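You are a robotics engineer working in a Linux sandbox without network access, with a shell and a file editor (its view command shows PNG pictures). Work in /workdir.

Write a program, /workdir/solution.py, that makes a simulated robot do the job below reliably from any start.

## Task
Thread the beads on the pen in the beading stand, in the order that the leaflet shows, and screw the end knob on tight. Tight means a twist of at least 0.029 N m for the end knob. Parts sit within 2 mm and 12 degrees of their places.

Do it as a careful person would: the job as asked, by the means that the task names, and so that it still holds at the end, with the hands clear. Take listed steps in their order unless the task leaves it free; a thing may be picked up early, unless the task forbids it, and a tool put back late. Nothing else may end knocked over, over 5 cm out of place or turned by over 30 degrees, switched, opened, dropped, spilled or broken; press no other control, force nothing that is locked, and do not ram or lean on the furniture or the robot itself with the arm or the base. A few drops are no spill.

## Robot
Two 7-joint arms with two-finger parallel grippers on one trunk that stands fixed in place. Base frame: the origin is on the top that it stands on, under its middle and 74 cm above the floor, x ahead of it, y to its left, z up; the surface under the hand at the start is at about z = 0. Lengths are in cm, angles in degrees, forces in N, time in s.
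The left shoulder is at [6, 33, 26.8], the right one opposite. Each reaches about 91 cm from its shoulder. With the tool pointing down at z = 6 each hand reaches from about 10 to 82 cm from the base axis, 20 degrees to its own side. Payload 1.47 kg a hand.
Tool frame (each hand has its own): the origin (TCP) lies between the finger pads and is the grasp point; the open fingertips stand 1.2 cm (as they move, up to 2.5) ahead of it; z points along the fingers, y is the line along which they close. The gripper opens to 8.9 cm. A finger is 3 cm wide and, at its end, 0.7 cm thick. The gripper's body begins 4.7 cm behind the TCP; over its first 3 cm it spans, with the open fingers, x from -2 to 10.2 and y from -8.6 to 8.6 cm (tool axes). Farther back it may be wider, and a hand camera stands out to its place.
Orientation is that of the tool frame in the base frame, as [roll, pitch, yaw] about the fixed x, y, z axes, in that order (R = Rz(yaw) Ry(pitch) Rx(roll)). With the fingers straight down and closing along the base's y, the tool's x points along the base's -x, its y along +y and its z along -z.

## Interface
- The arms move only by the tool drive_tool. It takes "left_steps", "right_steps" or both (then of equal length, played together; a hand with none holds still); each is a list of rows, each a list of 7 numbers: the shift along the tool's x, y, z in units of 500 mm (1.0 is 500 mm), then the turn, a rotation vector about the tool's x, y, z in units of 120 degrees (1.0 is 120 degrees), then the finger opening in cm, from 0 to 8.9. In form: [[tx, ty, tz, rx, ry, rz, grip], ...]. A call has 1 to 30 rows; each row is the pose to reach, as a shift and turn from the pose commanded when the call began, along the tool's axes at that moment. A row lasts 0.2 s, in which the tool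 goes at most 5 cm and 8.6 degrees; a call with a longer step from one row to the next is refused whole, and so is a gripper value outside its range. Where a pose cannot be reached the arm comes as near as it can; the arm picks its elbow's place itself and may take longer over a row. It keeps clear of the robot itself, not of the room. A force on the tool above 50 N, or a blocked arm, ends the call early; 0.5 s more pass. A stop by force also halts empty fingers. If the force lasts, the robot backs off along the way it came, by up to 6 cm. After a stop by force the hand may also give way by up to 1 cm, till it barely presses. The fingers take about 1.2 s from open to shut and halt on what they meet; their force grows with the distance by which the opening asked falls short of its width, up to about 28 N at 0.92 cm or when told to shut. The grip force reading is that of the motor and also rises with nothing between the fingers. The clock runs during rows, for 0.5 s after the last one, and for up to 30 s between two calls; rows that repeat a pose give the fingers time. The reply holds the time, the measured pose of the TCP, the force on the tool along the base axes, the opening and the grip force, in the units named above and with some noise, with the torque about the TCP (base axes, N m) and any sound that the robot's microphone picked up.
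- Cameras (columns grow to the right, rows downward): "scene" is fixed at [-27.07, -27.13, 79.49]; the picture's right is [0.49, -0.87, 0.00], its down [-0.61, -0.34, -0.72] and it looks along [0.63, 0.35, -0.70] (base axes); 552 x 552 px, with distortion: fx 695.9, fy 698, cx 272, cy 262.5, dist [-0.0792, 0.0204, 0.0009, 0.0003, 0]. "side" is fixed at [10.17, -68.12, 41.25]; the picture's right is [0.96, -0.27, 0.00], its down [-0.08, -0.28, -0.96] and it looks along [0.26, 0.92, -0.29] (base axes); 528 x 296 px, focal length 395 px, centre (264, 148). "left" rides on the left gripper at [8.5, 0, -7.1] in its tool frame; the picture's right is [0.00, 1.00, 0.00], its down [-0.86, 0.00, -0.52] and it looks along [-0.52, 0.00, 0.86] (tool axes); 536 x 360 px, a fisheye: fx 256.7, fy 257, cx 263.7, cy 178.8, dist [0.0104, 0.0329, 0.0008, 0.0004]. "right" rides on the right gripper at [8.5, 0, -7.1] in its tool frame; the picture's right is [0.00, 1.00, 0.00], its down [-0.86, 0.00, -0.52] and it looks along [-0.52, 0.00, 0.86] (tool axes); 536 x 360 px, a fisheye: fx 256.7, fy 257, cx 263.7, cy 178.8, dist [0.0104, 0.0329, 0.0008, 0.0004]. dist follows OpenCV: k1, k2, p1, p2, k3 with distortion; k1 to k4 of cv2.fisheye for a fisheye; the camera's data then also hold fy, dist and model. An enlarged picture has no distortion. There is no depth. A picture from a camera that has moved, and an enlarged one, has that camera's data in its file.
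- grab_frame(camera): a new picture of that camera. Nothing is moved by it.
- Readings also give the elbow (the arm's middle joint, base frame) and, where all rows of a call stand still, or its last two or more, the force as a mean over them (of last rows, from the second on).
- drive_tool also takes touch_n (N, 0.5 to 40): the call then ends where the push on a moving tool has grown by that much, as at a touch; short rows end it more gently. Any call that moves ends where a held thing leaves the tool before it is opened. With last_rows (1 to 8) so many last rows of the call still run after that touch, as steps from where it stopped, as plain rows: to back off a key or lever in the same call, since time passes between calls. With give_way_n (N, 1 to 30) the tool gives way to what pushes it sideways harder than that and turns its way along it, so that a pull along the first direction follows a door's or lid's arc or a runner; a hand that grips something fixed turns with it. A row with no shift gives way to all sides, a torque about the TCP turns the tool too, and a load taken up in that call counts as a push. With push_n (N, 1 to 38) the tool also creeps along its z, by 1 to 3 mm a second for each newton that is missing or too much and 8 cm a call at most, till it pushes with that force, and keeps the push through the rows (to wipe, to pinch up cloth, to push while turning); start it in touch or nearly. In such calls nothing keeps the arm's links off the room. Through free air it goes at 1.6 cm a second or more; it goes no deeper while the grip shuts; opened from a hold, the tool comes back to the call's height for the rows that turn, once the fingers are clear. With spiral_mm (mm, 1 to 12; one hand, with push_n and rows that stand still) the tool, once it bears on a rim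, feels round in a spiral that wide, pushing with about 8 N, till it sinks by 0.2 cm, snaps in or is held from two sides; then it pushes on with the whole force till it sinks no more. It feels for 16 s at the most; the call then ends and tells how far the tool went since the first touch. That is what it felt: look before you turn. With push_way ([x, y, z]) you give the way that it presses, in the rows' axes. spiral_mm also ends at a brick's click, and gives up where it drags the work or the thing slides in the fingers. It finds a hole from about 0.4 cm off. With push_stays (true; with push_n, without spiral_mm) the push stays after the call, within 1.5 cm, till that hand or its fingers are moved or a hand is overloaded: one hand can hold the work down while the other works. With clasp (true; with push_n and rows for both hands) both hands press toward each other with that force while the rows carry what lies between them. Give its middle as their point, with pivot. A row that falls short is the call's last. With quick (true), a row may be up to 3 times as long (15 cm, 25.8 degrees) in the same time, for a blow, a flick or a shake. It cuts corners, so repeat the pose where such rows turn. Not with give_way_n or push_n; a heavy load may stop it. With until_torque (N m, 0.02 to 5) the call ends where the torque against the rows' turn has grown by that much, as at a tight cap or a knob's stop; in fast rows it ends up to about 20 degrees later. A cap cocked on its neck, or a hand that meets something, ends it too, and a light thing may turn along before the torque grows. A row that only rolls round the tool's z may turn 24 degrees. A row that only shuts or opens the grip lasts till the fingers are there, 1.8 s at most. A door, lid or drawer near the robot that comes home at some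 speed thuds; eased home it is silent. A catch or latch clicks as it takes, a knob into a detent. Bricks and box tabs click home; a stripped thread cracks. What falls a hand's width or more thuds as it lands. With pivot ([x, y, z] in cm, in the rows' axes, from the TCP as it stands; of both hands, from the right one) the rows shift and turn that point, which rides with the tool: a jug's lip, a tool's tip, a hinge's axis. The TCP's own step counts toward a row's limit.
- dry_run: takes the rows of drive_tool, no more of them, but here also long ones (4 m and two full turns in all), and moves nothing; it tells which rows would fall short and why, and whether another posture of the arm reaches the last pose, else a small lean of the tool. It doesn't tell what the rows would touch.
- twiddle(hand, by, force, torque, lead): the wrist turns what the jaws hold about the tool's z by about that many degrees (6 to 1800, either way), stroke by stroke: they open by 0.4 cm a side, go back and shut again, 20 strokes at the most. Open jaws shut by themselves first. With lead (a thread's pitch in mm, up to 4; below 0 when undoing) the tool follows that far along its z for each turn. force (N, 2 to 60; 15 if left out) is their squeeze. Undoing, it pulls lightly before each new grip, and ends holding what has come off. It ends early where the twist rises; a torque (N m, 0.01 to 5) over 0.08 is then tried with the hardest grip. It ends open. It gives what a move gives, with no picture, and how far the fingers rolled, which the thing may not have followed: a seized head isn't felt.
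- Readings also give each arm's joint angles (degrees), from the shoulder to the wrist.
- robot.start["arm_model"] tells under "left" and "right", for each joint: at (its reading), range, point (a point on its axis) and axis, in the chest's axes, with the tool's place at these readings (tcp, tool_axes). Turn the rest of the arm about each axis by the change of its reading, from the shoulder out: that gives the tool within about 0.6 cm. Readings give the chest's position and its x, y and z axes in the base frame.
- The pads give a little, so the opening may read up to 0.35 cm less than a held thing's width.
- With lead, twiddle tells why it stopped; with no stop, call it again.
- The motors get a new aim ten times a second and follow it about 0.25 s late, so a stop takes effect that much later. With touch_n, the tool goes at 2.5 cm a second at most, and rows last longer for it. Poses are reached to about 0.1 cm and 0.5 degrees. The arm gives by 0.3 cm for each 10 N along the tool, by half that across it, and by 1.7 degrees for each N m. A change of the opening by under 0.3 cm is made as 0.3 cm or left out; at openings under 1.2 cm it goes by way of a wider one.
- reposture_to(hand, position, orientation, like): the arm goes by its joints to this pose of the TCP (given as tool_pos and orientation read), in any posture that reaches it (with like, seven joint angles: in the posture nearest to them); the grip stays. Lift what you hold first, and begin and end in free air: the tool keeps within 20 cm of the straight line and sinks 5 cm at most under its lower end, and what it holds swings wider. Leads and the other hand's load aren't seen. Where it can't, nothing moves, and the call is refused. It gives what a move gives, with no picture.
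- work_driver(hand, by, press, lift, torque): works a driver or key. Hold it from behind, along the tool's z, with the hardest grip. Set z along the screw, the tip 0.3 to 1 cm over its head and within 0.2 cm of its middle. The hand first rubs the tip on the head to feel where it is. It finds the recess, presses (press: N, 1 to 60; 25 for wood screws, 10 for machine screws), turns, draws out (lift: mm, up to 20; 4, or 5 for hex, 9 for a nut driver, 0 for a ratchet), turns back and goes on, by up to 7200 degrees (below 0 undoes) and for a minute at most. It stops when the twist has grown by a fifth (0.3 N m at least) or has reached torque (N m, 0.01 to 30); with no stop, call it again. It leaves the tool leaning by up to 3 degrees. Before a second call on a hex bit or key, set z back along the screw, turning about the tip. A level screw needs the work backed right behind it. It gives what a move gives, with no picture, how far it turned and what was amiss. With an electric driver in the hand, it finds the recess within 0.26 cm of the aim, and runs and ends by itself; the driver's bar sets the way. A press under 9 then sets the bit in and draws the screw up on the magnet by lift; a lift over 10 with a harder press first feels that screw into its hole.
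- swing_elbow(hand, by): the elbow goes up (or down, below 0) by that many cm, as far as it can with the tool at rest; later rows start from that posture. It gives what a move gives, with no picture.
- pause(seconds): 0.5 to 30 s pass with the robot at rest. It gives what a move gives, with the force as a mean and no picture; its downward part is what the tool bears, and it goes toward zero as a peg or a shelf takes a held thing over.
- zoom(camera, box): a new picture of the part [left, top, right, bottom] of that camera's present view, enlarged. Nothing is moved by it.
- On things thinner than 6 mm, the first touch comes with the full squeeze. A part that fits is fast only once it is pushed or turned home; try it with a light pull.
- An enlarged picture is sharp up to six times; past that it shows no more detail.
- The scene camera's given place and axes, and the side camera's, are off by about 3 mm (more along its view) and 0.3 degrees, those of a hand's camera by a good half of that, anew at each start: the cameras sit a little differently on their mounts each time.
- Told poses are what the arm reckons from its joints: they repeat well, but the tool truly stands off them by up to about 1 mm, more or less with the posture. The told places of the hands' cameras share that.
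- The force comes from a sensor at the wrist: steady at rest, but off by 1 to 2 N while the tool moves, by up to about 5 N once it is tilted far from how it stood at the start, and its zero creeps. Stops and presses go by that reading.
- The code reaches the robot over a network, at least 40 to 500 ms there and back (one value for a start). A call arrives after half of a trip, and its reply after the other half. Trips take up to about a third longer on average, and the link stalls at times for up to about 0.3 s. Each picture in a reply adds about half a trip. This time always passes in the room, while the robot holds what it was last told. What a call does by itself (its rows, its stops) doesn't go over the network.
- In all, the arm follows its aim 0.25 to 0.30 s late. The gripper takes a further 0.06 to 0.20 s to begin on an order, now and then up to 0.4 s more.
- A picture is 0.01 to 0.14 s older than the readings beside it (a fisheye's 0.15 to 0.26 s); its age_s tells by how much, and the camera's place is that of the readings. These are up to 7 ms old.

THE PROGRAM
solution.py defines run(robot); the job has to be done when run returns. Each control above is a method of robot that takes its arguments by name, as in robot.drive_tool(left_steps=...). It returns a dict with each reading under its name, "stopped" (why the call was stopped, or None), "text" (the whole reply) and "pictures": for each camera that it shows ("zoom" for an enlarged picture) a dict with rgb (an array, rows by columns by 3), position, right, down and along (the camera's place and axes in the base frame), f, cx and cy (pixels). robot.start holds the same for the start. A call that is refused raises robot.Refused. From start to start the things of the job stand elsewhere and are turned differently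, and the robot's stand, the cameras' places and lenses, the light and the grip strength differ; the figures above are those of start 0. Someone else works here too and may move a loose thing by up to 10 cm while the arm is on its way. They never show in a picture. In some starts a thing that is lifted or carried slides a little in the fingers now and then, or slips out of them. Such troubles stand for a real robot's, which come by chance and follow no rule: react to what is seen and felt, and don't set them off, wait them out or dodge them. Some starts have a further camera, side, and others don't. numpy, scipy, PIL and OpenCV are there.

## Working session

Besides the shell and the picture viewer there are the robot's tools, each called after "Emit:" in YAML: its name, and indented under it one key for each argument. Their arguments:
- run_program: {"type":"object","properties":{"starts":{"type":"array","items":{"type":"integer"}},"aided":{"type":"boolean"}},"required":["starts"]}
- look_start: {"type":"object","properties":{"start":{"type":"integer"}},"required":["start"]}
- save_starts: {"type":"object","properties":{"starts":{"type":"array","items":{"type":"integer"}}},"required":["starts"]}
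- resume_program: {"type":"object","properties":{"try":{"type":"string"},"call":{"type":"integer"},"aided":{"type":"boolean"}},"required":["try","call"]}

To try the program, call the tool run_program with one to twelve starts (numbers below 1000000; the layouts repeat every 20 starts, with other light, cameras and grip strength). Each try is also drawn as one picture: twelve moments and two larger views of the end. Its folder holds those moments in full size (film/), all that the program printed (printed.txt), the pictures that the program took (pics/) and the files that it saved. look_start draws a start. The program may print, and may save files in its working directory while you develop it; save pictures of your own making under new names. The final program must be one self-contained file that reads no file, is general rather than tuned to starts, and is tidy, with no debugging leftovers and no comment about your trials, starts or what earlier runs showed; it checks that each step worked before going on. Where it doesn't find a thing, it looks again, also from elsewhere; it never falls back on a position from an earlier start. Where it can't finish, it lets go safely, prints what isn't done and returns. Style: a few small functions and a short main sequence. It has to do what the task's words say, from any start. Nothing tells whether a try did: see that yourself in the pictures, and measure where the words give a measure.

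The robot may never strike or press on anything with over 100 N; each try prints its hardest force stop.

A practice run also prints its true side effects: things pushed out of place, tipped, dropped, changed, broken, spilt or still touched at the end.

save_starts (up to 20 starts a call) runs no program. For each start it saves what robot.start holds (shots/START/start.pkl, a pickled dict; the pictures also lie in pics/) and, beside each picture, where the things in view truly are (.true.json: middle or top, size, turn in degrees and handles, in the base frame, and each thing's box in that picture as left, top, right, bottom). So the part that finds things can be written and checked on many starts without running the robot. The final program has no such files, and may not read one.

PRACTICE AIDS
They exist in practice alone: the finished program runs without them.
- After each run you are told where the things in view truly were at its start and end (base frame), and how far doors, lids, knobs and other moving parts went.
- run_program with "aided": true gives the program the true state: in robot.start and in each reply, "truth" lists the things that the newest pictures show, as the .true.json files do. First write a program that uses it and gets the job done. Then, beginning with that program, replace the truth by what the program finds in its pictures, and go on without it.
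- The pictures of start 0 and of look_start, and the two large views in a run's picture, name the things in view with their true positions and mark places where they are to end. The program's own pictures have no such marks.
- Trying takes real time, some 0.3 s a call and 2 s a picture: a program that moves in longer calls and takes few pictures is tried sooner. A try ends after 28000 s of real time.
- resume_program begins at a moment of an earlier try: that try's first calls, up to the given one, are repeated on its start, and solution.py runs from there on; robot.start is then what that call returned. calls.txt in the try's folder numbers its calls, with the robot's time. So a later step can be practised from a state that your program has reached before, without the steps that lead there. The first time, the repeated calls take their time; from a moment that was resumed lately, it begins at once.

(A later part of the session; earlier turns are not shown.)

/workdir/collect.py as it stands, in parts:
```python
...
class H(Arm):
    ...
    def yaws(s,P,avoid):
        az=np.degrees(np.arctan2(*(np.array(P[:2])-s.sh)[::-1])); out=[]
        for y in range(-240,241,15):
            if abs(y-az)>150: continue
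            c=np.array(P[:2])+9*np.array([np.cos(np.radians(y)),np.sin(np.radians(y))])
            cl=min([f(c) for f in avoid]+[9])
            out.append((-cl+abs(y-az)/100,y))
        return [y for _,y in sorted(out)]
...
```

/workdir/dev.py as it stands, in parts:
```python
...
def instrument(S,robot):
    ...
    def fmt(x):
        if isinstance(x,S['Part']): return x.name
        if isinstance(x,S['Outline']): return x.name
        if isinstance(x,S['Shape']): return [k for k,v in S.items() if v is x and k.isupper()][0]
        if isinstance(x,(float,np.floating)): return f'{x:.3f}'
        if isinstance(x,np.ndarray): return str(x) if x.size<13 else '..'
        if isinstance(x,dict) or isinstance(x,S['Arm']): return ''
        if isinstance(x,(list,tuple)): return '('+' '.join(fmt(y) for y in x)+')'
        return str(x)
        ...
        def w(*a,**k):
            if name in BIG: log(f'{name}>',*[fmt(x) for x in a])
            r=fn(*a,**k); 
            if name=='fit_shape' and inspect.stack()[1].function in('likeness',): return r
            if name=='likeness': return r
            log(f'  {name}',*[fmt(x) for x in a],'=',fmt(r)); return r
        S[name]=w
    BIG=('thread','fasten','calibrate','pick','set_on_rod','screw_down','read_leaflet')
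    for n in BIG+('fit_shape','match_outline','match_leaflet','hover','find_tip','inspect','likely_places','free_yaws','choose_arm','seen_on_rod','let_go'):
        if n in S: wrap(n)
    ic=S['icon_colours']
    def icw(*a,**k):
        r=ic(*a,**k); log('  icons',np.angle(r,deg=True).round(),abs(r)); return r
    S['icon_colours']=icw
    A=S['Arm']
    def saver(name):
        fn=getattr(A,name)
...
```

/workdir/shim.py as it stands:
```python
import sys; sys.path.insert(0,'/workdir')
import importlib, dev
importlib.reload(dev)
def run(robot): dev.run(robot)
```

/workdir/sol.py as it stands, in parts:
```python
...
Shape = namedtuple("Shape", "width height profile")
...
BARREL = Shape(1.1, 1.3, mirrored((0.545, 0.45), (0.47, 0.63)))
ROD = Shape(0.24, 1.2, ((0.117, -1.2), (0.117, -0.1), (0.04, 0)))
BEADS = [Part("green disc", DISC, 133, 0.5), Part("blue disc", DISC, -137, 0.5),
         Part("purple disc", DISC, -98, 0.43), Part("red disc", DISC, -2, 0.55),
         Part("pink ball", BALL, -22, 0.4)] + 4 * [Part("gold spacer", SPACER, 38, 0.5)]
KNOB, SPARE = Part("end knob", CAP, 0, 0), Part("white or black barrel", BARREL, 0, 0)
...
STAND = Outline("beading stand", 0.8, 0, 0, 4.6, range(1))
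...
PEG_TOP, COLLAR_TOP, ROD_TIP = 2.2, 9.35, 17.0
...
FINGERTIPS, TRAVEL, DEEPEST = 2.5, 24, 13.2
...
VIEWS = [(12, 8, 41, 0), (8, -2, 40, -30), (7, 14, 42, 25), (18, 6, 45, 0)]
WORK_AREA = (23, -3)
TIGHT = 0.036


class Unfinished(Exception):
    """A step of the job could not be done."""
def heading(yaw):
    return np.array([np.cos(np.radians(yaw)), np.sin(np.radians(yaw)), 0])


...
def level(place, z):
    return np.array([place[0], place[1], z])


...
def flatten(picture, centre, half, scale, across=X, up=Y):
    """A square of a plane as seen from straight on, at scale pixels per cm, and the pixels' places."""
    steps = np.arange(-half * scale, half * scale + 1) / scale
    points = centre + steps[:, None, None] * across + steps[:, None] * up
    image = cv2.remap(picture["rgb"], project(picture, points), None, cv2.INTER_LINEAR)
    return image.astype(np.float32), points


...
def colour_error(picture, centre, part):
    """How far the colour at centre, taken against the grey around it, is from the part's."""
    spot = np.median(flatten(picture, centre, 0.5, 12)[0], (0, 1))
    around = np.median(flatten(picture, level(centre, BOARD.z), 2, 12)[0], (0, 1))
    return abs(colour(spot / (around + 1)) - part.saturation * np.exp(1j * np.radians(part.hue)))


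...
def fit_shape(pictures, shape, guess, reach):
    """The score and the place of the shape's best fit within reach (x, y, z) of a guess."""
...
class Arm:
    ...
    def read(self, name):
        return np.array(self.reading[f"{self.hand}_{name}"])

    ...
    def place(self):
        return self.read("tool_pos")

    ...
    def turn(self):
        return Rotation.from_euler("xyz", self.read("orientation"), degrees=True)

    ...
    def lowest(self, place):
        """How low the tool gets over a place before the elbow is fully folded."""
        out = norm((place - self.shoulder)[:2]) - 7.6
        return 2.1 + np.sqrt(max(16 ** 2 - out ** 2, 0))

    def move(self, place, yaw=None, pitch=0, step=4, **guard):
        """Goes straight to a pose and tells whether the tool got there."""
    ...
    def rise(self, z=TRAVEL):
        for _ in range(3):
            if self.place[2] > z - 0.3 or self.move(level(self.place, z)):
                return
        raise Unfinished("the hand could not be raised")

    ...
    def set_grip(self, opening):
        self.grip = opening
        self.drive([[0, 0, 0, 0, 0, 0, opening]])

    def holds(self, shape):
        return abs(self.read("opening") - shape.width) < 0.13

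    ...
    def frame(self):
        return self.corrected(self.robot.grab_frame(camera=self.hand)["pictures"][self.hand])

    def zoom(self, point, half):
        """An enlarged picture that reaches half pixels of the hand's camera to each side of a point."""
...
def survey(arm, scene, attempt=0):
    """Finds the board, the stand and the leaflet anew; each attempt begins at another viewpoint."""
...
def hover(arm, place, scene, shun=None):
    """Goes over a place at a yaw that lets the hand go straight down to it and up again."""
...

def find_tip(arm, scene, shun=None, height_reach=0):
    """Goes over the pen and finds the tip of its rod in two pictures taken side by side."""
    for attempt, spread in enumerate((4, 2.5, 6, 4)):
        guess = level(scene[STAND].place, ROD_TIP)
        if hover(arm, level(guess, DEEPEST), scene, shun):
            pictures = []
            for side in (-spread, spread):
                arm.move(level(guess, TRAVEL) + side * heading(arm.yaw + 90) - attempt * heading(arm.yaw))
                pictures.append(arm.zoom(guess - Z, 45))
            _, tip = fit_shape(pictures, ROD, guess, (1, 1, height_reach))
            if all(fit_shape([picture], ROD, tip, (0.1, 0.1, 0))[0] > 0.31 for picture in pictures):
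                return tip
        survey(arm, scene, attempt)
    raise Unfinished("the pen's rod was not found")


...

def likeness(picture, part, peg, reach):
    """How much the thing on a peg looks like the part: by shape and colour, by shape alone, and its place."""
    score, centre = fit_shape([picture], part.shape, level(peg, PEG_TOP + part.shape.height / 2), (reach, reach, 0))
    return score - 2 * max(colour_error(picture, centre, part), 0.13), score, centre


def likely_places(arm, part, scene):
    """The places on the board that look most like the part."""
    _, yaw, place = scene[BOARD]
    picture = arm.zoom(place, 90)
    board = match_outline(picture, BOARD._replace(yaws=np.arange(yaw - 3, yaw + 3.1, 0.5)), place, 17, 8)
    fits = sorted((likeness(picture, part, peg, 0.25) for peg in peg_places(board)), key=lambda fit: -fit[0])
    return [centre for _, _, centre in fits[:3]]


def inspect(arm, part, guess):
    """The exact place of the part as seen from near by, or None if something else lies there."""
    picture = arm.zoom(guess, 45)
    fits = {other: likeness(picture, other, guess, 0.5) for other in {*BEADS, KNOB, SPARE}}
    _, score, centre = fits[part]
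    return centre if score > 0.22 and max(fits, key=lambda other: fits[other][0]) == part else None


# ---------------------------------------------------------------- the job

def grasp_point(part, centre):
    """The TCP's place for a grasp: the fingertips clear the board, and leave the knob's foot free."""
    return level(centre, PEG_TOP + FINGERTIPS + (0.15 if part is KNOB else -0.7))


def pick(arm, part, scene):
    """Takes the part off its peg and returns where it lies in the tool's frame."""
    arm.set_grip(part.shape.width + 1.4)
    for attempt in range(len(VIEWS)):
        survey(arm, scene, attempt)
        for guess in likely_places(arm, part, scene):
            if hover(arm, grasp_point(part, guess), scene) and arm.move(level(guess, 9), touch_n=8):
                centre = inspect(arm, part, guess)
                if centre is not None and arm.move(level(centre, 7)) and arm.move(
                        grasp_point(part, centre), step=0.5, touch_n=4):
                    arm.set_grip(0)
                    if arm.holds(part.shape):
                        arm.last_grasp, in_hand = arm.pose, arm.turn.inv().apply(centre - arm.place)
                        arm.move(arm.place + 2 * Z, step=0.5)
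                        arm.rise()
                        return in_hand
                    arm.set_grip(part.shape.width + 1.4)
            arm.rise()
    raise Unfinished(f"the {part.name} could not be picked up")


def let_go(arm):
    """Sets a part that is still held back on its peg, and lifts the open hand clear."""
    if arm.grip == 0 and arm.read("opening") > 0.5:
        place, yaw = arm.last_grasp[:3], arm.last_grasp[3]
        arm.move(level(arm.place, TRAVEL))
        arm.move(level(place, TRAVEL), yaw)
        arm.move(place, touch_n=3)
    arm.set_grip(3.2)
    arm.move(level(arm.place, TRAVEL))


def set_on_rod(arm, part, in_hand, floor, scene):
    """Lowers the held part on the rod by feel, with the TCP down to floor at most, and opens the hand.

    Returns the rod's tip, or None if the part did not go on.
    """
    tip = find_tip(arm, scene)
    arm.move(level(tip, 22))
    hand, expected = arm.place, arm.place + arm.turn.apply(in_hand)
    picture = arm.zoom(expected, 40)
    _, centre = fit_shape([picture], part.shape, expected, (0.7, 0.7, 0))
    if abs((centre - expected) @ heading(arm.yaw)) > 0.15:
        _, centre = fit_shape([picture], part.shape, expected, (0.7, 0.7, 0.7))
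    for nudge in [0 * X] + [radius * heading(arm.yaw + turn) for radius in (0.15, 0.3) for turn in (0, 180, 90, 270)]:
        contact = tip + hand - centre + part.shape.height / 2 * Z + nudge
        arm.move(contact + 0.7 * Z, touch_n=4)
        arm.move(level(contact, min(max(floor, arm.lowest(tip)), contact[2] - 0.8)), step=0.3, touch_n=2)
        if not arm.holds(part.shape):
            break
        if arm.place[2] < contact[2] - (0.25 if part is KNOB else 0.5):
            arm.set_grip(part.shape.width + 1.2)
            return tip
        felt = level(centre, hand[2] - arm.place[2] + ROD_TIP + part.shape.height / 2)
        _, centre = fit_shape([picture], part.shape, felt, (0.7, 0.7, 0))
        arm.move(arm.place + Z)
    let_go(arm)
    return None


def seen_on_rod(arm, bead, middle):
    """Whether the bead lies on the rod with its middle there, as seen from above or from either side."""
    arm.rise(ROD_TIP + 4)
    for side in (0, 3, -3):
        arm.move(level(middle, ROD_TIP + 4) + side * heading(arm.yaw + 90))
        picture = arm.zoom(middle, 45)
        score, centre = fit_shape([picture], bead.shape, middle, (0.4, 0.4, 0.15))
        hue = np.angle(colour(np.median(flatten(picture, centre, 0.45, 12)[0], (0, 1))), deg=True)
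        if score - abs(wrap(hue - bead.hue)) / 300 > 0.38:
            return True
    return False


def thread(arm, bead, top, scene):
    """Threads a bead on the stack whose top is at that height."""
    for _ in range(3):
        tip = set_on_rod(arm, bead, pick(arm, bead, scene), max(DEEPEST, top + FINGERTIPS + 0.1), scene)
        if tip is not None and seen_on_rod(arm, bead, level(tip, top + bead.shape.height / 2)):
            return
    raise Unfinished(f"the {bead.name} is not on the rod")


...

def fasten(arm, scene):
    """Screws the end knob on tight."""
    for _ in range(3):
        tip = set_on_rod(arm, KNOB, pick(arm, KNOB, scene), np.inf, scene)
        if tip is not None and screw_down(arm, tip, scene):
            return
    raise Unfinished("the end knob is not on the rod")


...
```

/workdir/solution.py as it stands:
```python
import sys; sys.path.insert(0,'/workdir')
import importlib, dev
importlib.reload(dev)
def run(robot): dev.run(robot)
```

```bash
cd /workdir && cp sol.py sol_v2.py && python - <<'E'
s=open('sol.py').read()
def rep(a,b):
    global s
    assert s.count(a)==1,(s.count(a),a)
    s=s.replace(a,b)
def between(a,b,new):
    global s
    i=s.index(a); j=s.index(b,i); s=s[:i]+new+s[j:]
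rep('''ROD = Shape(0.24, 1.2, ((0.117, -1.2), (0.117, -0.1), (0.04, 0)))
''','')
rep('''TIGHT = 0.036
''','''NUDGES = [(0, 0), (-0.15, 0), (0.15, 0), (0, 0.15), (0, -0.15), (-0.3, 0), (0.3, 0)]
TIGHT = 0.036
''')
between('def find_tip(','def likeness(','''def look_twice(arm, point, place, spread=4):
    """Two enlarged pictures of a point, taken with the TCP to either side of a place."""
    pictures = []
    for side in (-spread, spread):
        arm.move(place + side * heading(arm.yaw + 90))
        pictures.append(arm.zoom(point, 45))
    return pictures


def find_tip(arm, top, scene, shun=None):
    """Goes over the pen and finds the tip of its rod, which stands out of a stack that ends at top."""
    length = min(ROD_TIP - top - 0.25, 1.2)
    rod = Shape(0.24, length, ((0.117, -length), (0.117, -0.1), (0.04, 0)))
    for attempt, spread in enumerate((4, 2.5, 6, 4)):
        guess = level(scene[STAND].place, ROD_TIP)
        if hover(arm, level(guess, DEEPEST), scene, shun):
            pictures = look_twice(arm, guess - Z, level(guess, TRAVEL) - attempt * heading(arm.yaw), spread)
            _, tip = fit_shape(pictures, rod, guess, (1, 1, 0.7))
            if all(fit_shape([picture], rod, tip, (0.06, 0.06, 0))[0] > 0.38 for picture in pictures):
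                return level(tip, ROD_TIP)
        survey(arm, scene, attempt)
    raise Unfinished("the pen's rod was not found")


def calibrate(arm, scene):
    """Learns how far the hand's camera sits beside its told place, by sighting the rod's tip at two yaws."""
    for _ in range(3):
        first, first_turn = find_tip(arm, COLLAR_TOP, scene), arm.turn.as_matrix()
        second, second_turn = find_tip(arm, COLLAR_TOP, scene, arm.yaw), arm.turn.as_matrix()
        error = np.linalg.solve((first_turn - second_turn)[:2, :2], (first - second)[:2])
        if norm(error) < 0.8:
            arm.camera_error[:2] += error
            return
    raise Unfinished("the pen does not stand still")


''')
between('def likeness(','def likely_places(','''def likeness(picture, part, peg, reach):
    """How much the thing on a peg looks like the part, by shape and colour, and its place."""
    score, centre = fit_shape([picture], part.shape, level(peg, PEG_TOP + part.shape.height / 2), (reach, reach, 0))
    return score - 2 * max(colour_error(picture, centre, part), 0.13), centre


''')
rep("return [centre for _, _, centre in fits[:3]]","return [centre for _, centre in fits[:3]]")
between('def inspect(','# ---------------------------------------------------------------- the job','''def inspect(arm, part, guess):
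    """The exact place of the part, or None if something else lies there.

    As the part's height is known, this also tells how far the hand's camera sits under its told place.
    """
    pictures = look_twice(arm, guess, level(guess, DEEPEST))
    likeliest = max({*BEADS, KNOB, SPARE},
                    key=lambda other: sum(likeness(picture, other, guess, 0.6)[0] for picture in pictures))
    score, centre = fit_shape(pictures, part.shape, guess, (0.7, 0.7, 0.7))
    if likeliest != part or score < 0.25:
        return None
    arm.camera_error[2] += guess[2] - centre[2]
    return level(centre, guess[2])


''')
between('def pick(','def let_go(','''def grasp(arm, part, centre):
    """Closes the hand on the part and lifts it off its peg; returns where it lies in the tool's frame, or None."""
    arm.move(level(centre, DEEPEST))
    if arm.move(level(centre, 7), touch_n=8) and arm.move(grasp_point(part, centre), step=0.5, touch_n=4):
        arm.set_grip(0)
        if arm.holds(part.shape):
            arm.last_grasp, in_hand = arm.pose, arm.turn.inv().apply(centre - arm.place)
            arm.move(arm.place + 2 * Z, step=0.5)
            return in_hand
        arm.set_grip(part.shape.width + 1.4)
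    return None


def pick(arm, part, scene):
    """Finds the part on the board, picks it up and returns where it lies in the tool's frame."""
    arm.set_grip(part.shape.width + 1.4)
    for attempt in range(len(VIEWS)):
        survey(arm, scene, attempt)
        for guess in likely_places(arm, part, scene):
            centre = inspect(arm, part, guess) if hover(arm, grasp_point(part, guess), scene) else None
            in_hand = None if centre is None else grasp(arm, part, centre)
            arm.rise()
            if in_hand is not None:
                return in_hand
    raise Unfinished(f"the {part.name} could not be picked up")


''')
between('def set_on_rod(','def seen_on_rod(','''def held_offset(arm, part, in_hand):
    """The way from the TCP to the middle of the held part, which may have slid since it was grasped."""
    expected = arm.place + arm.turn.apply(in_hand)
    picture = arm.zoom(expected, 40)
    _, centre = fit_shape([picture], part.shape, expected, (0.7, 0.7, 0))
    if abs((centre - expected) @ heading(arm.yaw)) > 0.2:
        _, centre = fit_shape([picture], part.shape, expected, (0.7, 0.7, 0.7))
    return centre - arm.place


def pen_follows(arm, tip):
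    """Lifts the hand a little and sets it down again; tells whether the threaded beads came along."""
    beads, start = tip - 2.5 * Z, arm.place
    before = arm.zoom(beads, 45)
    arm.move(start + 0.8 * Z, step=0.3)
    after, lift = arm.zoom(beads, 45), arm.place - start
    arm.move(start, step=0.3, touch_n=2)
    first, stayed, followed = (flatten(picture, centre, 1, 12, heading(arm.yaw + 90), Z)[0]
                               for picture, centre in ((before, beads), (after, beads), (after, beads + lift)))
    return norm(followed - first) < norm(stayed - first)


def set_on_rod(arm, part, in_hand, top, scene):
    """Lowers the held part on the rod by feel, toward the stack that ends at top, and opens the hand.

    Returns the rod's tip, or None if the part did not go on.
    """
    for nudge in NUDGES:
        tip = find_tip(arm, top, scene)
        arm.move(level(tip, 22))
        if not arm.holds(part.shape):
            break
        contact = tip - held_offset(arm, part, in_hand) + part.shape.height / 2 * Z + arm.turn.apply([*nudge, 0])
        floor = min(max(top + FINGERTIPS + 0.1, DEEPEST, arm.lowest(tip)), contact[2] - 0.8)
        arm.move(contact + 0.7 * Z, touch_n=4)
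        arm.move(level(contact, floor), step=0.3, touch_n=2)
        if arm.holds(part.shape) and (pen_follows(arm, tip) if part is KNOB else arm.place[2] < contact[2] - 0.5):
            arm.set_grip(part.shape.width + 1.2)
            return tip
        arm.rise()
    let_go(arm)
    return None


''')
rep("max(DEEPEST, top + FINGERTIPS + 0.1), scene)","top, scene)")
rep('''def fasten(arm, scene):
    """Screws the end knob on tight."""''','''def fasten(arm, top, scene):
    """Screws the end knob on tight over the stack whose top is at that height."""''')
rep("pick(arm, KNOB, scene), np.inf, scene)","pick(arm, KNOB, scene), top, scene)")
rep("        fasten(arm, scene)\n","        fasten(arm, top, scene)\n")
open('sol.py','w').write(s)
d=open('dev.py').read()
d=d.replace("'seen_on_rod','let_go')","'seen_on_rod','let_go','held_offset','pen_follows','grasp')")
d=d.replace("return [k for k,v in S.items() if v is x and k.isupper()][0]","return ([k for k,v in S.items() if v is x and k.isupper()]+['ROD'])[0]")
d=d.replace("""tag=f"z/{st['n']:03d}_{inspect.stack()[1].function.strip('<>')}\"""","""fs=[q.function for q in inspect.stack()[1:4] if q.function not in('look_twice','w')]; tag=f"z/{st['n']:03d}_{fs[0].strip('<>')}\"""")
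open('dev.py','w').write(d)
E
grep -n "tag=" dev.py | cut -c1-250; python -c "import sol"; cmp shim.py solution.py
```

```text
55:            c=fn(self,*a,**k); st['n']+=1; fs=[q.function for q in inspect.stack()[1:4] if q.function not in('look_twice','w')]; tag=f"z/{st['n']:03d}_{fs[0].strip('<>')}"
```

Emit:
run_program:
  starts: [120,123,126,139,202,205]
  aided: true

```text
start 120: the program ran to its end; ended at 690 s after 505 calls; force stops 0; side effects: none; picture: runs/027_start120/film.png
truly, at the start (base frame, cm): beadable pen middle [23.0, 22.5, 9.2], turned -90.0 degrees; disc bead middle [24.7, -1.2, 2.6], turned 107.0 degrees; spacer bead middle [16.6, 9.4, 2.5], turned 107.0 degrees; disc bead middle [21.6, -6.6, 2.6], turned 107.0 degrees; spacer bead middle [17.9, 5.4, 2.5], turned 107.0 degrees; glitter ball bead middle [22.3, 6.8, 3.1], turned 107.0 degrees; spacer bead middle [19.1, 1.4, 2.5], turned 107.0 degrees; disc bead middle [27.2, -9.2, 2.6], turned 107.0 degrees; spacer bead middle [20.4, -2.6, 2.5], turned 107.0 degrees; disc bead middle [22.8, -10.6, 2.6], turned 107.0 degrees; end knob middle [21.0, 10.8, 2.9], turned 107.0 degrees; beading leaflet middle [51.9, 26.0, 13.3], turned -96.0 degrees; barrel bead middle [23.5, 2.8, 2.9], turned 107.0 degrees; beading stand middle [23.0, 22.5, 2.6], turned -90.0 degrees; barrel bead middle [26.0, -5.2, 2.9], turned 107.0 degrees; bead board middle [21.9, 0.1, 1.3], turned -73.0 degrees
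truly, at the end (base frame, cm): beadable pen middle [23.0, 22.5, 9.2], turned -96.0 degrees; disc bead middle [23.0, 22.5, 9.8], turned 118.0 degrees; spacer bead middle [23.0, 22.5, 10.4], turned 161.0 degrees; disc bead middle [23.0, 22.5, 11.0], turned 134.0 degrees; spacer bead middle [22.9, 22.5, 11.6], turned 121.0 degrees; glitter ball bead middle [23.0, 22.5, 12.8], turned 119.0 degrees; spacer bead middle [23.0, 22.5, 14.0], turned 115.0 degrees; disc bead middle [23.0, 22.5, 14.6], turned 126.0 degrees; spacer bead middle [23.0, 22.5, 15.2], turned 129.0 degrees; disc bead middle [23.0, 22.5, 15.8], turned 131.0 degrees; end knob middle [23.0, 22.5, 16.9], turned 87.0 degrees; beading stand middle [23.0, 22.5, 2.6], turned -90.0 degrees; barrel bead middle [23.5, 2.8, 2.9], turned 107.0 degrees; beading leaflet middle [51.9, 26.0, 13.3], turned -96.0 degrees; bead board middle [21.9, 0.1, 1.3], turned -73.0 degrees; barrel bead middle [26.0, -5.2, 2.9], turned 107.0 degrees
The beads are threaded and the end knob is tight.

start 123: the program ran to its end; ended at 693 s after 495 calls; force stops 0; side effects: none; picture: runs/027_start123/film.png
truly, at the start (base frame, cm): beadable pen middle [28.0, 17.5, 9.2], turned -90.0 degrees; disc bead middle [26.2, -7.4, 2.6], turned 99.0 degrees; spacer bead middle [19.8, 4.3, 2.5], turned 99.0 degrees; disc bead middle [22.3, -12.3, 2.6], turned 99.0 degrees; spacer bead middle [20.4, 0.2, 2.5], turned 99.0 degrees; glitter ball bead middle [25.0, 0.9, 3.1], turned 99.0 degrees; spacer bead middle [21.1, -4.0, 2.5], turned 99.0 degrees; disc bead middle [27.5, -15.7, 2.6], turned 99.0 degrees; spacer bead middle [21.7, -8.1, 2.5], turned 99.0 degrees; disc bead middle [22.9, -16.4, 2.6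], turned 99.0 degrees; end knob middle [24.4, 5.0, 2.9], turned 99.0 degrees; folded purple t-shirt middle [48.0, -32.9, 3.1], turned -89.0 degrees; beading leaflet middle [55.1, 17.2, 13.3], turned -94.0 degrees; folded purple t-shirt middle [49.0, -32.5, 1.0], turned -91.0 degrees; beading stand middle [28.0, 17.5, 2.6], turned -90.0 degrees; barrel bead middle [26.9, -11.6, 2.9], turned 99.0 degrees
truly, at the end (base frame, cm): beadable pen middle [28.0, 17.5, 9.2], turned -97.0 degrees; disc bead middle [28.0, 17.5, 9.8], turned 112.0 degrees; spacer bead middle [28.0, 17.5, 10.4], turned 132.0 degrees; disc bead middle [28.0, 17.6, 11.0], turned 118.0 degrees; spacer bead middle [28.0, 17.5, 11.6], turned 110.0 degrees; glitter ball bead middle [28.0, 17.5, 12.8], turned 116.0 degrees; spacer bead middle [28.0, 17.5, 14.0], turned 116.0 degrees; disc bead middle [28.0, 17.5, 14.6], turned 115.0 degrees; spacer bead middle [28.0, 17.5, 15.2], turned 118.0 degrees; disc bead middle [28.0, 17.5, 15.8], turned 108.0 degrees; end knob middle [28.0, 17.5, 16.9], turned 71.0 degrees; beading stand middle [28.0, 17.5, 2.6], turned -90.0 degrees; beading leaflet middle [55.1, 17.2, 13.3], turned -94.0 degrees; barrel bead middle [25.8, -3.2, 2.9], turned 99.0 degrees; bead board middle [23.8, -5.6, 1.3], turned -81.0 degrees; barrel bead middle [27.0, -11.5, 2.9], turned 99.0 degrees
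The beads are threaded and the end knob is tight.

start 126: the program ran to its end; ended at 853 s after 505 calls; force stops 0; side effects: none; picture: runs/027_start126/film.png
truly, at the start (base frame, cm): beadable pen middle [28.0, 22.5, 9.2], turned -90.0 degrees; disc bead middle [33.2, -1.3, 2.6], turned 99.0 degrees; spacer bead middle [26.7, 10.4, 2.5], turned 99.0 degrees; disc bead middle [29.2, -6.2, 2.6], turned 99.0 degrees; spacer bead middle [27.4, 6.3, 2.5], turned 99.0 degrees; glitter ball bead middle [31.9, 7.0, 3.1], turned 99.0 degrees; spacer bead middle [28.0, 2.1, 2.5], turned 99.0 degrees; disc bead middle [34.4, -9.7, 2.6], turned 99.0 degrees; spacer bead middle [28.6, -2.0, 2.5], turned 99.0 degrees; disc bead middle [29.9, -10.3, 2.6], turned 99.0 degrees; end knob middle [31.3, 11.1, 2.9], turned 99.0 degrees; folded purple t-shirt middle [48.0, -27.9, 3.1], turned -89.0 degrees; folded purple t-shirt middle [49.0, -27.5, 1.0], turned -91.0 degrees; barrel bead middle [33.8, -5.5, 2.9], turned 99.0 degrees; barrel bead middle [32.5, 2.8, 2.9], turned 99.0 degrees; beading leaflet middle [55.9, 20.4, 13.3], turned -86.0 degrees
truly, at the end (base frame, cm): beadable pen middle [28.0, 22.5, 9.2], turned -96.0 degrees; disc bead middle [28.0, 22.5, 9.8], turned 131.0 degrees; spacer bead middle [28.0, 22.5, 10.4], turned 131.0 degrees; disc bead middle [28.0, 22.5, 11.0], turned 125.0 degrees; spacer bead middle [28.0, 22.4, 15.2], turned 115.0 degrees; glitter ball bead middle [28.0, 22.5, 12.8], turned 113.0 degrees; spacer bead middle [28.0, 22.4, 14.0], turned 127.0 degrees; disc bead middle [28.0, 22.5, 14.6], turned 120.0 degrees; spacer bead middle [28.0, 22.4, 11.6], turned 129.0 degrees; disc bead middle [28.0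, 22.4, 15.8], turned 122.0 degrees; end knob middle [28.0, 22.5, 16.9], turned 48.0 degrees; beading stand middle [28.0, 22.5, 2.6], turned -90.0 degrees; barrel bead middle [32.3, 2.7, 2.9], turned 98.0 degrees; beading leaflet middle [55.9, 20.4, 13.3], turned -86.0 degrees; bead board middle [30.4, 0.2, 1.3], turned -82.0 degrees; barrel bead middle [33.6, -5.6, 2.9], turned 99.0 degrees
The beads are threaded and the end knob is tight.

start 139: the program ran to its end; ended at 649 s after 489 calls; force stops 0; side effects: none; picture: runs/027_start139/film.png
truly, at the start (base frame, cm): beadable pen middle [18.0, 12.5, 9.2], turned -90.0 degrees; disc bead middle [24.6, -13.3, 2.6], turned 84.0 degrees; spacer bead middle [21.3, -0.3, 2.5], turned 84.0 degrees; disc bead middle [19.6, -17.0, 2.6], turned 84.0 degrees; spacer bead middle [20.9, -4.4, 2.5], turned 84.0 degrees; glitter ball bead middle [25.5, -4.9, 3.1], turned 84.0 degrees; spacer bead middle [20.5, -8.6, 2.5], turned 84.0 degrees; disc bead middle [23.7, -21.6, 2.6], turned 84.0 degrees; spacer bead middle [20.0, -12.8, 2.5], turned 84.0 degrees; disc bead middle [19.2, -21.2, 2.6], turned 84.0 degrees; end knob middle [25.9, -0.8, 2.9], turned 84.0 degrees; beading leaflet middle [46.0, 2.8, 13.3], turned -106.0 degrees; folded purple t-shirt middle [38.0, -38.0, 3.1], turned -89.0 degrees; folded purple t-shirt middle [39.0, -37.5, 1.0], turned -91.0 degrees; barrel bead middle [25.0, -9.1, 2.9], turned 84.0 degrees; barrel bead middle [24.2, -17.5, 2.9], turned 84.0 degrees
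truly, at the end (base frame, cm): beadable pen middle [18.0, 12.5, 9.2], turned -97.0 degrees; disc bead middle [18.0, 12.5, 9.8], turned 164.0 degrees; spacer bead middle [18.0, 12.4, 10.4], turned 105.0 degrees; disc bead middle [18.0, 12.5, 11.0], turned 91.0 degrees; spacer bead middle [18.0, 12.4, 14.0], turned 83.0 degrees; glitter ball bead middle [17.9, 12.4, 12.8], turned 89.0 degrees; spacer bead middle [17.9, 12.5, 11.6], turned 86.0 degrees; disc bead middle [18.0, 12.5, 14.6], turned 163.0 degrees; spacer bead middle [18.0, 12.4, 15.2], turned 92.0 degrees; disc bead middle [18.0, 12.4, 15.8], turned 83.0 degrees; end knob middle [18.0, 12.5, 16.9], turned 32.0 degrees; beading stand middle [18.0, 12.5, 2.6], turned -91.0 degrees; barrel bead middle [25.1, -9.1, 2.9], turned 84.0 degrees; beading leaflet middle [46.0, 2.8, 13.3], turned -106.0 degrees; bead board middle [22.7, -11.0, 1.3], turned -96.0 degrees; barrel bead middle [24.3, -17.5, 2.9], turned 84.0 degrees
The beads are threaded and the end knob is tight.

start 202: the program ran to its end; ended at 697 s after 510 calls; force stops 0; side effects: none; picture: runs/027_start202/film.png
truly, at the start (base frame, cm): beadable pen middle [28.0, 27.5, 9.2], turned -90.0 degrees; disc bead middle [24.4, 0.4, 2.6], turned 60.0 degrees; spacer bead middle [26.8, 13.6, 2.5], turned 60.0 degrees; disc bead middle [18.3, -0.9, 2.6], turned 60.0 degrees; spacer bead middle [24.7, 10.0, 2.5], turned 60.0 degrees; glitter ball bead middle [28.6, 7.7, 3.1], turned 60.0 degrees; spacer bead middle [22.5, 6.4, 2.5], turned 60.0 degrees; disc bead middle [20.1, -6.8, 2.6], turned 60.0 degrees; spacer bead middle [20.4, 2.8, 2.5], turned 60.0 degrees; disc bead middle [16.1, -4.5, 2.6], turned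 60.0 degrees; end knob middle [30.7, 11.3, 2.9], turned 60.0 degrees; barrel bead middle [26.5, 4.0, 2.9], turned 60.0 degrees; barrel bead middle [22.2, -3.2, 2.9], turned 60.0 degrees; purple t-shirt middle [47.3, 68.9, 3.4], its own corners (two of the hem, then the upper outer ends) [[45.8, 64.5, 0.1], [45.4, 70.0, 0.1], [45.4, 78.8, 0.1], [52.4, 64.4, 0.1]], the middle of its top edge [47.5, 71.9, 5.7], 19% lying open; folded purple t-shirt middle [48.0, -22.9, 3.1], turned -89.0 degrees; bead board middle [23.4, 3.4, 1.3], turned -120.0 degrees
truly, at the end (base frame, cm): beadable pen middle [28.1, 27.6, 9.2], turned -100.0 degrees; disc bead middle [28.1, 27.6, 9.8], turned 85.0 degrees; spacer bead middle [28.1, 27.5, 10.4], turned 104.0 degrees; disc bead middle [28.1, 27.5, 11.0], turned 90.0 degrees; spacer bead middle [28.1, 27.5, 11.6], turned 90.0 degrees; glitter ball bead middle [28.1, 27.5, 12.8], turned 90.0 degrees; spacer bead middle [28.1, 27.5, 14.0], turned 86.0 degrees; disc bead middle [28.1, 27.6, 14.6], turned 105.0 degrees; spacer bead middle [28.1, 27.5, 15.2], turned 80.0 degrees; disc bead middle [28.1, 27.5, 15.8], turned 79.0 degrees; end knob middle [28.1, 27.6, 16.9], turned 32.0 degrees; beading stand middle [28.1, 27.6, 2.6], turned -93.0 degrees; beading leaflet middle [55.5, 20.4, 13.3], turned -82.0 degrees; barrel bead middle [26.5, 4.1, 2.9], turned 60.0 degrees; bead board middle [23.5, 3.4, 1.3], turned -120.0 degrees; barrel bead middle [22.3, -3.2, 2.9], turned 60.0 degrees
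The beads are threaded and the end knob is tight.

start 205: the program ran to its end; ended at 629 s after 461 calls; force stops 0; side effects: none; picture: runs/027_start205/film.png
truly, at the start (base frame, cm): beadable pen middle [18.0, 27.5, 9.2], turned -90.0 degrees; disc bead middle [24.7, 2.2, 2.6], turned 76.0 degrees; spacer bead middle [23.3, 15.5, 2.5], turned 76.0 degrees; disc bead middle [19.2, -0.8, 2.6], turned 76.0 degrees; spacer bead middle [22.3, 11.4, 2.5], turned 76.0 degrees; glitter ball bead middle [26.7, 10.3, 3.1], turned 76.0 degrees; spacer bead middle [21.2, 7.4, 2.5], turned 76.0 degrees; disc bead middle [22.6, -6.0, 2.6], turned 76.0 degrees; spacer bead middle [20.2, 3.3, 2.5], turned 76.0 degrees; disc bead middle [18.1, -4.8, 2.6], turned 76.0 degrees; end knob middle [27.8, 14.4, 2.9], turned 76.0 degrees; beading leaflet middle [42.7, 28.9, 13.3], turned -90.0 degrees; barrel bead middle [25.7, 6.2, 2.9], turned 76.0 degrees; folded purple t-shirt middle [38.0, -23.0, 3.1], turned -89.0 degrees; barrel bead middle [23.6, -1.9, 2.9], turned 76.0 degrees; beading stand middle [18.0, 27.5, 2.6], turned -90.0 degrees
truly, at the end (base frame, cm): beadable pen middle [18.0, 27.5, 9.2], turned -90.0 degrees; disc bead middle [18.0, 27.5, 9.8], turned 32.0 degrees; disc bead middle [18.0, 27.5, 11.0], turned 23.0 degrees; spacer bead middle [18.1, 27.5, 11.6], turned 19.0 degrees; glitter ball bead middle [18.1, 27.5, 12.8], turned -69.0 degrees; disc bead middle [18.1, 27.5, 14.6], turned 33.0 degrees; spacer bead middle [18.0, 27.5, 14.0], turned 41.0 degrees; disc bead middle [18.1, 27.5, 15.8], turned 35.0 degrees; end knob middle [25.5, 24.0, 0.6], turned 173.0 degrees; barrel bead middle [25.7, 6.2, 2.9], turned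 76.0 degrees; beading stand middle [18.0, 27.5, 2.6], turned -90.0 degrees; bead board middle [22.9, 4.8, 1.3], turned -104.0 degrees; beading leaflet middle [42.7, 28.9, 13.3], turned -90.0 degrees; barrel bead middle [23.6, -1.9, 2.9], turned 76.0 degrees; purple t-shirt middle [37.3, 68.9, 3.4], its own corners (two of the hem, then the upper outer ends) [[35.8, 64.5, 0.1], [35.4, 70.0, 0.1], [35.4, 78.8, 0.1], [42.4, 64.4, 0.1]], the middle of its top edge [37.5, 71.9, 5.7], 19% lying open
Stopped: the end knob could not be picked up. Not done: end knob.
```

```bash
cd /workdir && python rep.py 'runs/027*'; awk '/^fasten>/{f=1} f' runs/027_start205/log.txt | cut -c1-260 | head -60
```

```text
027_start120 END calls 505 pics 94 real 1336 arm L | picks 10 surv 11 insp 22 tip 13.0 seen 9 stops 2 dry 0 ref 0 free3d 11
   min board None stand 0.869 leaf 0.785 rod None inhand 0.256 seen 0.575
   knob [' (58.392 -121.608)'] turned 2205 Tz [0.0, 0.0, 0.01, 0.0, 0.0, 0.0, 0.0, 0.04, 0.05, 0.0, 0.01] minop 1.2
027_start123 END calls 495 pics 91 real 1376 arm L | picks 10 surv 11 insp 22 tip 12.0 seen 9 stops 2 dry 0 ref 0 free3d 11
   min board None stand 0.853 leaf 0.836 rod None inhand 0.252 seen 0.565
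   knob [' (55.528 -124.472)'] turned 2219 Tz [0.0, 0.02, 0.0, 0.0, 0.01, 0.0, 0.02, 0.05, 0.07, 0.0, 0.0] minop 1.2
027_start126 END calls 505 pics 94 real 1578 arm L | picks 10 surv 12 insp 22 tip 13.0 seen 9 stops 2 dry 0 ref 0 free3d 12
   min board None stand 0.868 leaf 0.733 rod None inhand 0.223 seen 0.528
   knob [' (64.502 -115.498)'] turned 2249 Tz [0.02, 0.02, 0.01, 0.01, 0.02, 0.02, 0.04, 0.06, 0.07, 0.01, 0.01] minop 1.2
027_start139 END calls 489 pics 89 real 1332 arm L | picks 10 surv 11 insp 20 tip 12.0 seen 9 stops 2 dry 0 ref 0 free3d 10
   min board None stand 0.779 leaf 0.668 rod None inhand 0.34 seen 0.576
   knob [' (30.964 -149.036)'] turned 2235 Tz [0.01, 0.0, 0.01, 0.01, 0.02, 0.03, 0.04, 0.05, 0.07, 0.01, 0.01] minop 1.2
027_start202 END calls 510 pics 94 real 1411 arm L | picks 10 surv 11 insp 22 tip 13.0 seen 9 stops 3 dry 0 ref 0 free3d 11
   min board None stand 0.853 leaf 0.589 rod None inhand 0.251 seen 0.555
   knob [' (76.569 -103.431)'] turned 2234 Tz [0.01, 0.02, 0.01, 0.01, 0.01, 0.02, 0.02, 0.07, 0.08, 0.01, 0.0] minop 1.21
027_start205 END calls 461 pics 120 real 909 arm R | picks 11 surv 17 insp 44 tip 12.0 seen 9 stops 1 dry 8 ref 0 free3d 22
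   min board None stand 0.83 leaf 0.518 rod None inhand 0.156 seen 0.573
   !     #348 drive r t491.1 [24.86, 18.69, 23.96] [-179.7, 0.2,  STOP stopped in row 9 (right hand): the held thing left the tool; the commanded pose is now the measured one SOUND [('heard', 'thud'), ('stopped in row 9 (right hand)', 'the held thing left the tool; 
fasten>  16.130 
pick>  end knob 
    #329 drive r t461.0 [18.05, 27.46, 21.0] [-179.9, -0.2, 3.5] F [0.3, -0.4, -0.3] Tz 0.01 op 2.64 j [70 30 12 79 -7 71 79]  
    #330 drive r t462.1 [18.04, 27.5, 24.03] [-180.0, 0.2, 3.5] F [0.3, -0.4, -0.2] Tz 0.01 op 2.64 j [70 30 13 75 -6 76 79]  
    #331 drive r t464.5 [35.12, 12.63, 40.96] [-180.0, 0.3, 3.5] F [0.1, -0.3, 0.0] Tz 0.01 op 2.64 j [52 18  8 64 -2 98 55]  
    #332 repos r t465.5 [34.99, 12.61, 41.02] [179.9, 0.1, -0.1] F [0.3, -0.2, -0.5] Tz 0.01 op 2.64 j [56 17  2 65 -1 98 58]  
    pic z/083_survey ()
  match_outline  beading stand = (0.890 0 [18.33 27.67  0.8 ])
  match_outline  bead board = (0.963 75 [23.    4.67  0.4 ])
  match_leaflet  (0.963 75 [23.    4.67  0.4 ]) = (0.749 -90 [33.   29.67  0.  ])
    pic z/084_likely_places ([23.    4.67  0.4 ] 90)
  match_outline  bead board [23.    4.67  0.4 ] 17 8 = (0.825 75.500 [23.12  4.67  0.4 ])
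  likely_places  end knob  = ([27.96 14.38  2.9 ] [23.68 -1.98  2.9 ] [25.81  6.18  2.9 ])
    #336 drive r t473.1 [28.01, 14.45, 24.0] [179.8, 0.2, 155.1] F [0.2, -0.6, -0.3] Tz 0.01 op 2.64 j [ 47  10  19 103  -4  67 -87]  
  hover  [27.96 14.38  4.85]  = True
    #337 drive r t474.5 [29.56, 18.02, 13.14] [-179.9, -0.3, 155.4] F [0.4, -0.3, -0.2] Tz 0.01 op 2.64 j [ 52  24  16 103  -7  54 -85]  
    pic z/085_inspect ([27.96 14.38  2.9 ] 45)
    #339 drive r t476.0 [26.34, 10.73, 13.23] [179.7, 0.1, 154.8] F [0.5, -0.4, -0.2] Tz 0.01 op 2.64 j [ 48  10  17 123  -4  48 -87]  
    pic z/086_inspect ([27.96 14.38  2.9 ] 45)
  fit_shape ( ) CAP [27.96 14.38  2.9 ] (0.700 0.700 0.700) = (0.465 [27.73 14.4   2.92])
  inspect  end knob [27.96 14.38  2.9 ] = [27.73 14.4   2.9 ]
    #341 drive r t478.2 [27.71, 14.41, 13.2] [-179.5, 0.1, 155.3] F [0.1, -0.2, -0.2] Tz 0.01 op 2.64 j [ 50  17  17 113  -6  52 -85]  
    #342 drive r t481.5 [27.7, 14.44, 6.96] [179.9, 0.1, 155.3] F [0.0, -0.5, -0.1] Tz 0.01 op 2.64 j [ 50  23  16 116 -10  42 -83]  
    #343 drive r t483.4 [27.72, 14.39, 4.84] [179.7, -0.3, 154.8] F [0.0, -0.5, -0.3] Tz 0.01 op 2.64 j [ 50  25  16 117 -10  39 -82]  
    #344 drive r t484.9 [27.72, 14.4, 4.84] [179.7, -0.3, 154.8] F [0.1, -0.6, -0.1] Tz 0.02 op 1.28 j [ 50  25  16 117 -10  39 -82]  
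    #345 drive r t486.7 [27.75, 14.38, 6.91] [-180.0, 0.1, 155.3] F [0.4, -0.4, -0.4] Tz 0.01 op 1.28 j [ 50  23  16 116 -10  42 -83]  
  grasp  end knob [27.73 14.4   2.9 ] = [-0.02 -0.01  1.94]
    #346 drive r t488.6 [27.71, 14.38, 23.96] [-180.0, 0.1, 155.3] F [0.2, -0.4, -0.2] Tz 0.01 op 1.28 j [ 47  10  20 104  -4  67 -87]  
  pick  end knob  = [-0.02 -0.01  1.94]
set_on_rod>  end knob [-0.02 -0.01  1.94] 16.130 
    #348 drive r t491.1 [24.86, 18.69, 23.96] [-179.7, 0.2, 106.9] F [0.1, -0.5, -0.1] Tz 0.01 op 0.0 j [ 58  16  14  96  -4  70 -34] STOP stopped in row 9 (right hand): the held thing left the tool; the commanded pose is now the measured one SOUND [('heard', 
    #350 drive r t496.1 [18.36, 27.68, 23.97] [179.9, 0.1, -11.4] F [0.3, -0.4, -0.1] Tz 0.02 op 0.0 j [77 30  2 74 -1 76 90]  
  hover  [18.33 27.67 13.2 ]  None = True
    #351 drive r t497.3 [17.53, 23.77, 23.98] [-180.0, 0.0, -11.8] F [0.2, -0.2, -0.5] Tz 0.01 op 0.0 j [77 21  2 88 -1 71 91]  
    pic z/087_find_tip ([18.33 27.67 16.  ] 45)
    #353 drive r t498.8 [19.05, 31.57, 24.05] [-179.9, 0.0, -11.3] F [0.0, -0.6, -0.4] Tz 0.02 op 0.0 j [77 41  2 56 -2 83 90]  
    pic z/088_find_tip ([18.33 27.67 16.  ] 45)
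  fit_shape ( ) ROD [18.33 27.67 17.  ] (1 1 0.700) = (0.571 [18.15 27.52 17.03])
  fit_shape () ROD [18.15 27.52 17.03] (0.060 0.060 0) = (0.647 [18.21 27.47 17.03])
  fit_shape () ROD [18.15 27.52 17.03] (0.060 0.060 0) = (0.637 [18.14 27.52 17.03])
  find_tip  16.130  = [18.15 27.52 17.  ]
    #355 drive r t501.1 [18.14, 27.51, 22.01] [-179.8, 0.0, -11.3] F [0.3, -0.3, -0.1] Tz 0.01 op 0.0 j [77 30  3 78 -1 72 91]  
    #356 drive r t502.6 [18.14, 27.52, 22.0] [-179.8, 0.0, -11.3] F [0.2, -0.2, -0.1] Tz 0.01 op 3.19 j [77 30  3 78 -1 72 91]  
    #357 drive r t503.7 [18.15, 27.49, 24.02] [179.7, -0.2, -11.8] F [0.2, -0.5, -0.1] Tz 0.01 op 3.19 j [77 30  3 74 -2 76 91]  
  let_go  = None
  set_on_rod  end knob [-0.02 -0.01  1.94] 16.130  = None
pick>  end knob 
    #358 drive r t504.8 [18.15, 27.49, 24.03] [179.7, -0.2, -11.8] F [0.1, -0.5, -0.1] Tz 0.01 op 2.68 j [77 30  3 74 -2 76 91]  
    #359 drive r t507.2 [35.04, 12.68, 40.96] [-179.7, 0.0, -11.2] F [0.4, -0.4, -0.2] Tz 0.01 op 2.68 j [60 17 -3 65  1 98 68]  
    #360 repos r t508.3 [35.04, 12.69, 41.03] [-179.8, 0.0, 0.2] F [0.2, -0.6, -0.3] Tz 0.01 op 2.68 j [59 17 -1 65  0 98 57]  
    pic z/089_survey ()
  match_outline  beading stand = (0.900 0 [18.33 27.67  0.8 ])
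  match_outline  bead board = (0.965 75 [23.   5.   0.4])
  match_leaflet  (0.965 75 [23.   5.   0.4]) = (0.640 -90 [33. 29.  0.])
    pic z/090_likely_places ([23.   5.   0.4] 90)
  match_outline  bead board [23.   5.   0.4] 17 8 = (0.851 75.500 [23.12  4.62  0.4 ])
  likely_places  end knob  = ([23.7  -1.96  2.9 ] [25.83  6.21  2.9 ] [23.15 -5.69  2.9 ])
    #364 drive r t513.0 [23.62, -2.01, 24.04] [179.8, 0.0, 60.0] F [0.1, -0.3, -0.3] Tz 0.01 op 2.68 j [ 61 -22   0 137   0  66   1]  
  hover  [23.7  -1.96  4.85]  = True
    #365 drive r t514.5 [27.15, -3.91, 13.18] [-179.8, 0.0, 60.6] F [0.2, -0.5, -0.2] Tz 0.01 op 2.68 j [ 58 -13  -4 148  -1  45  -6]  
```

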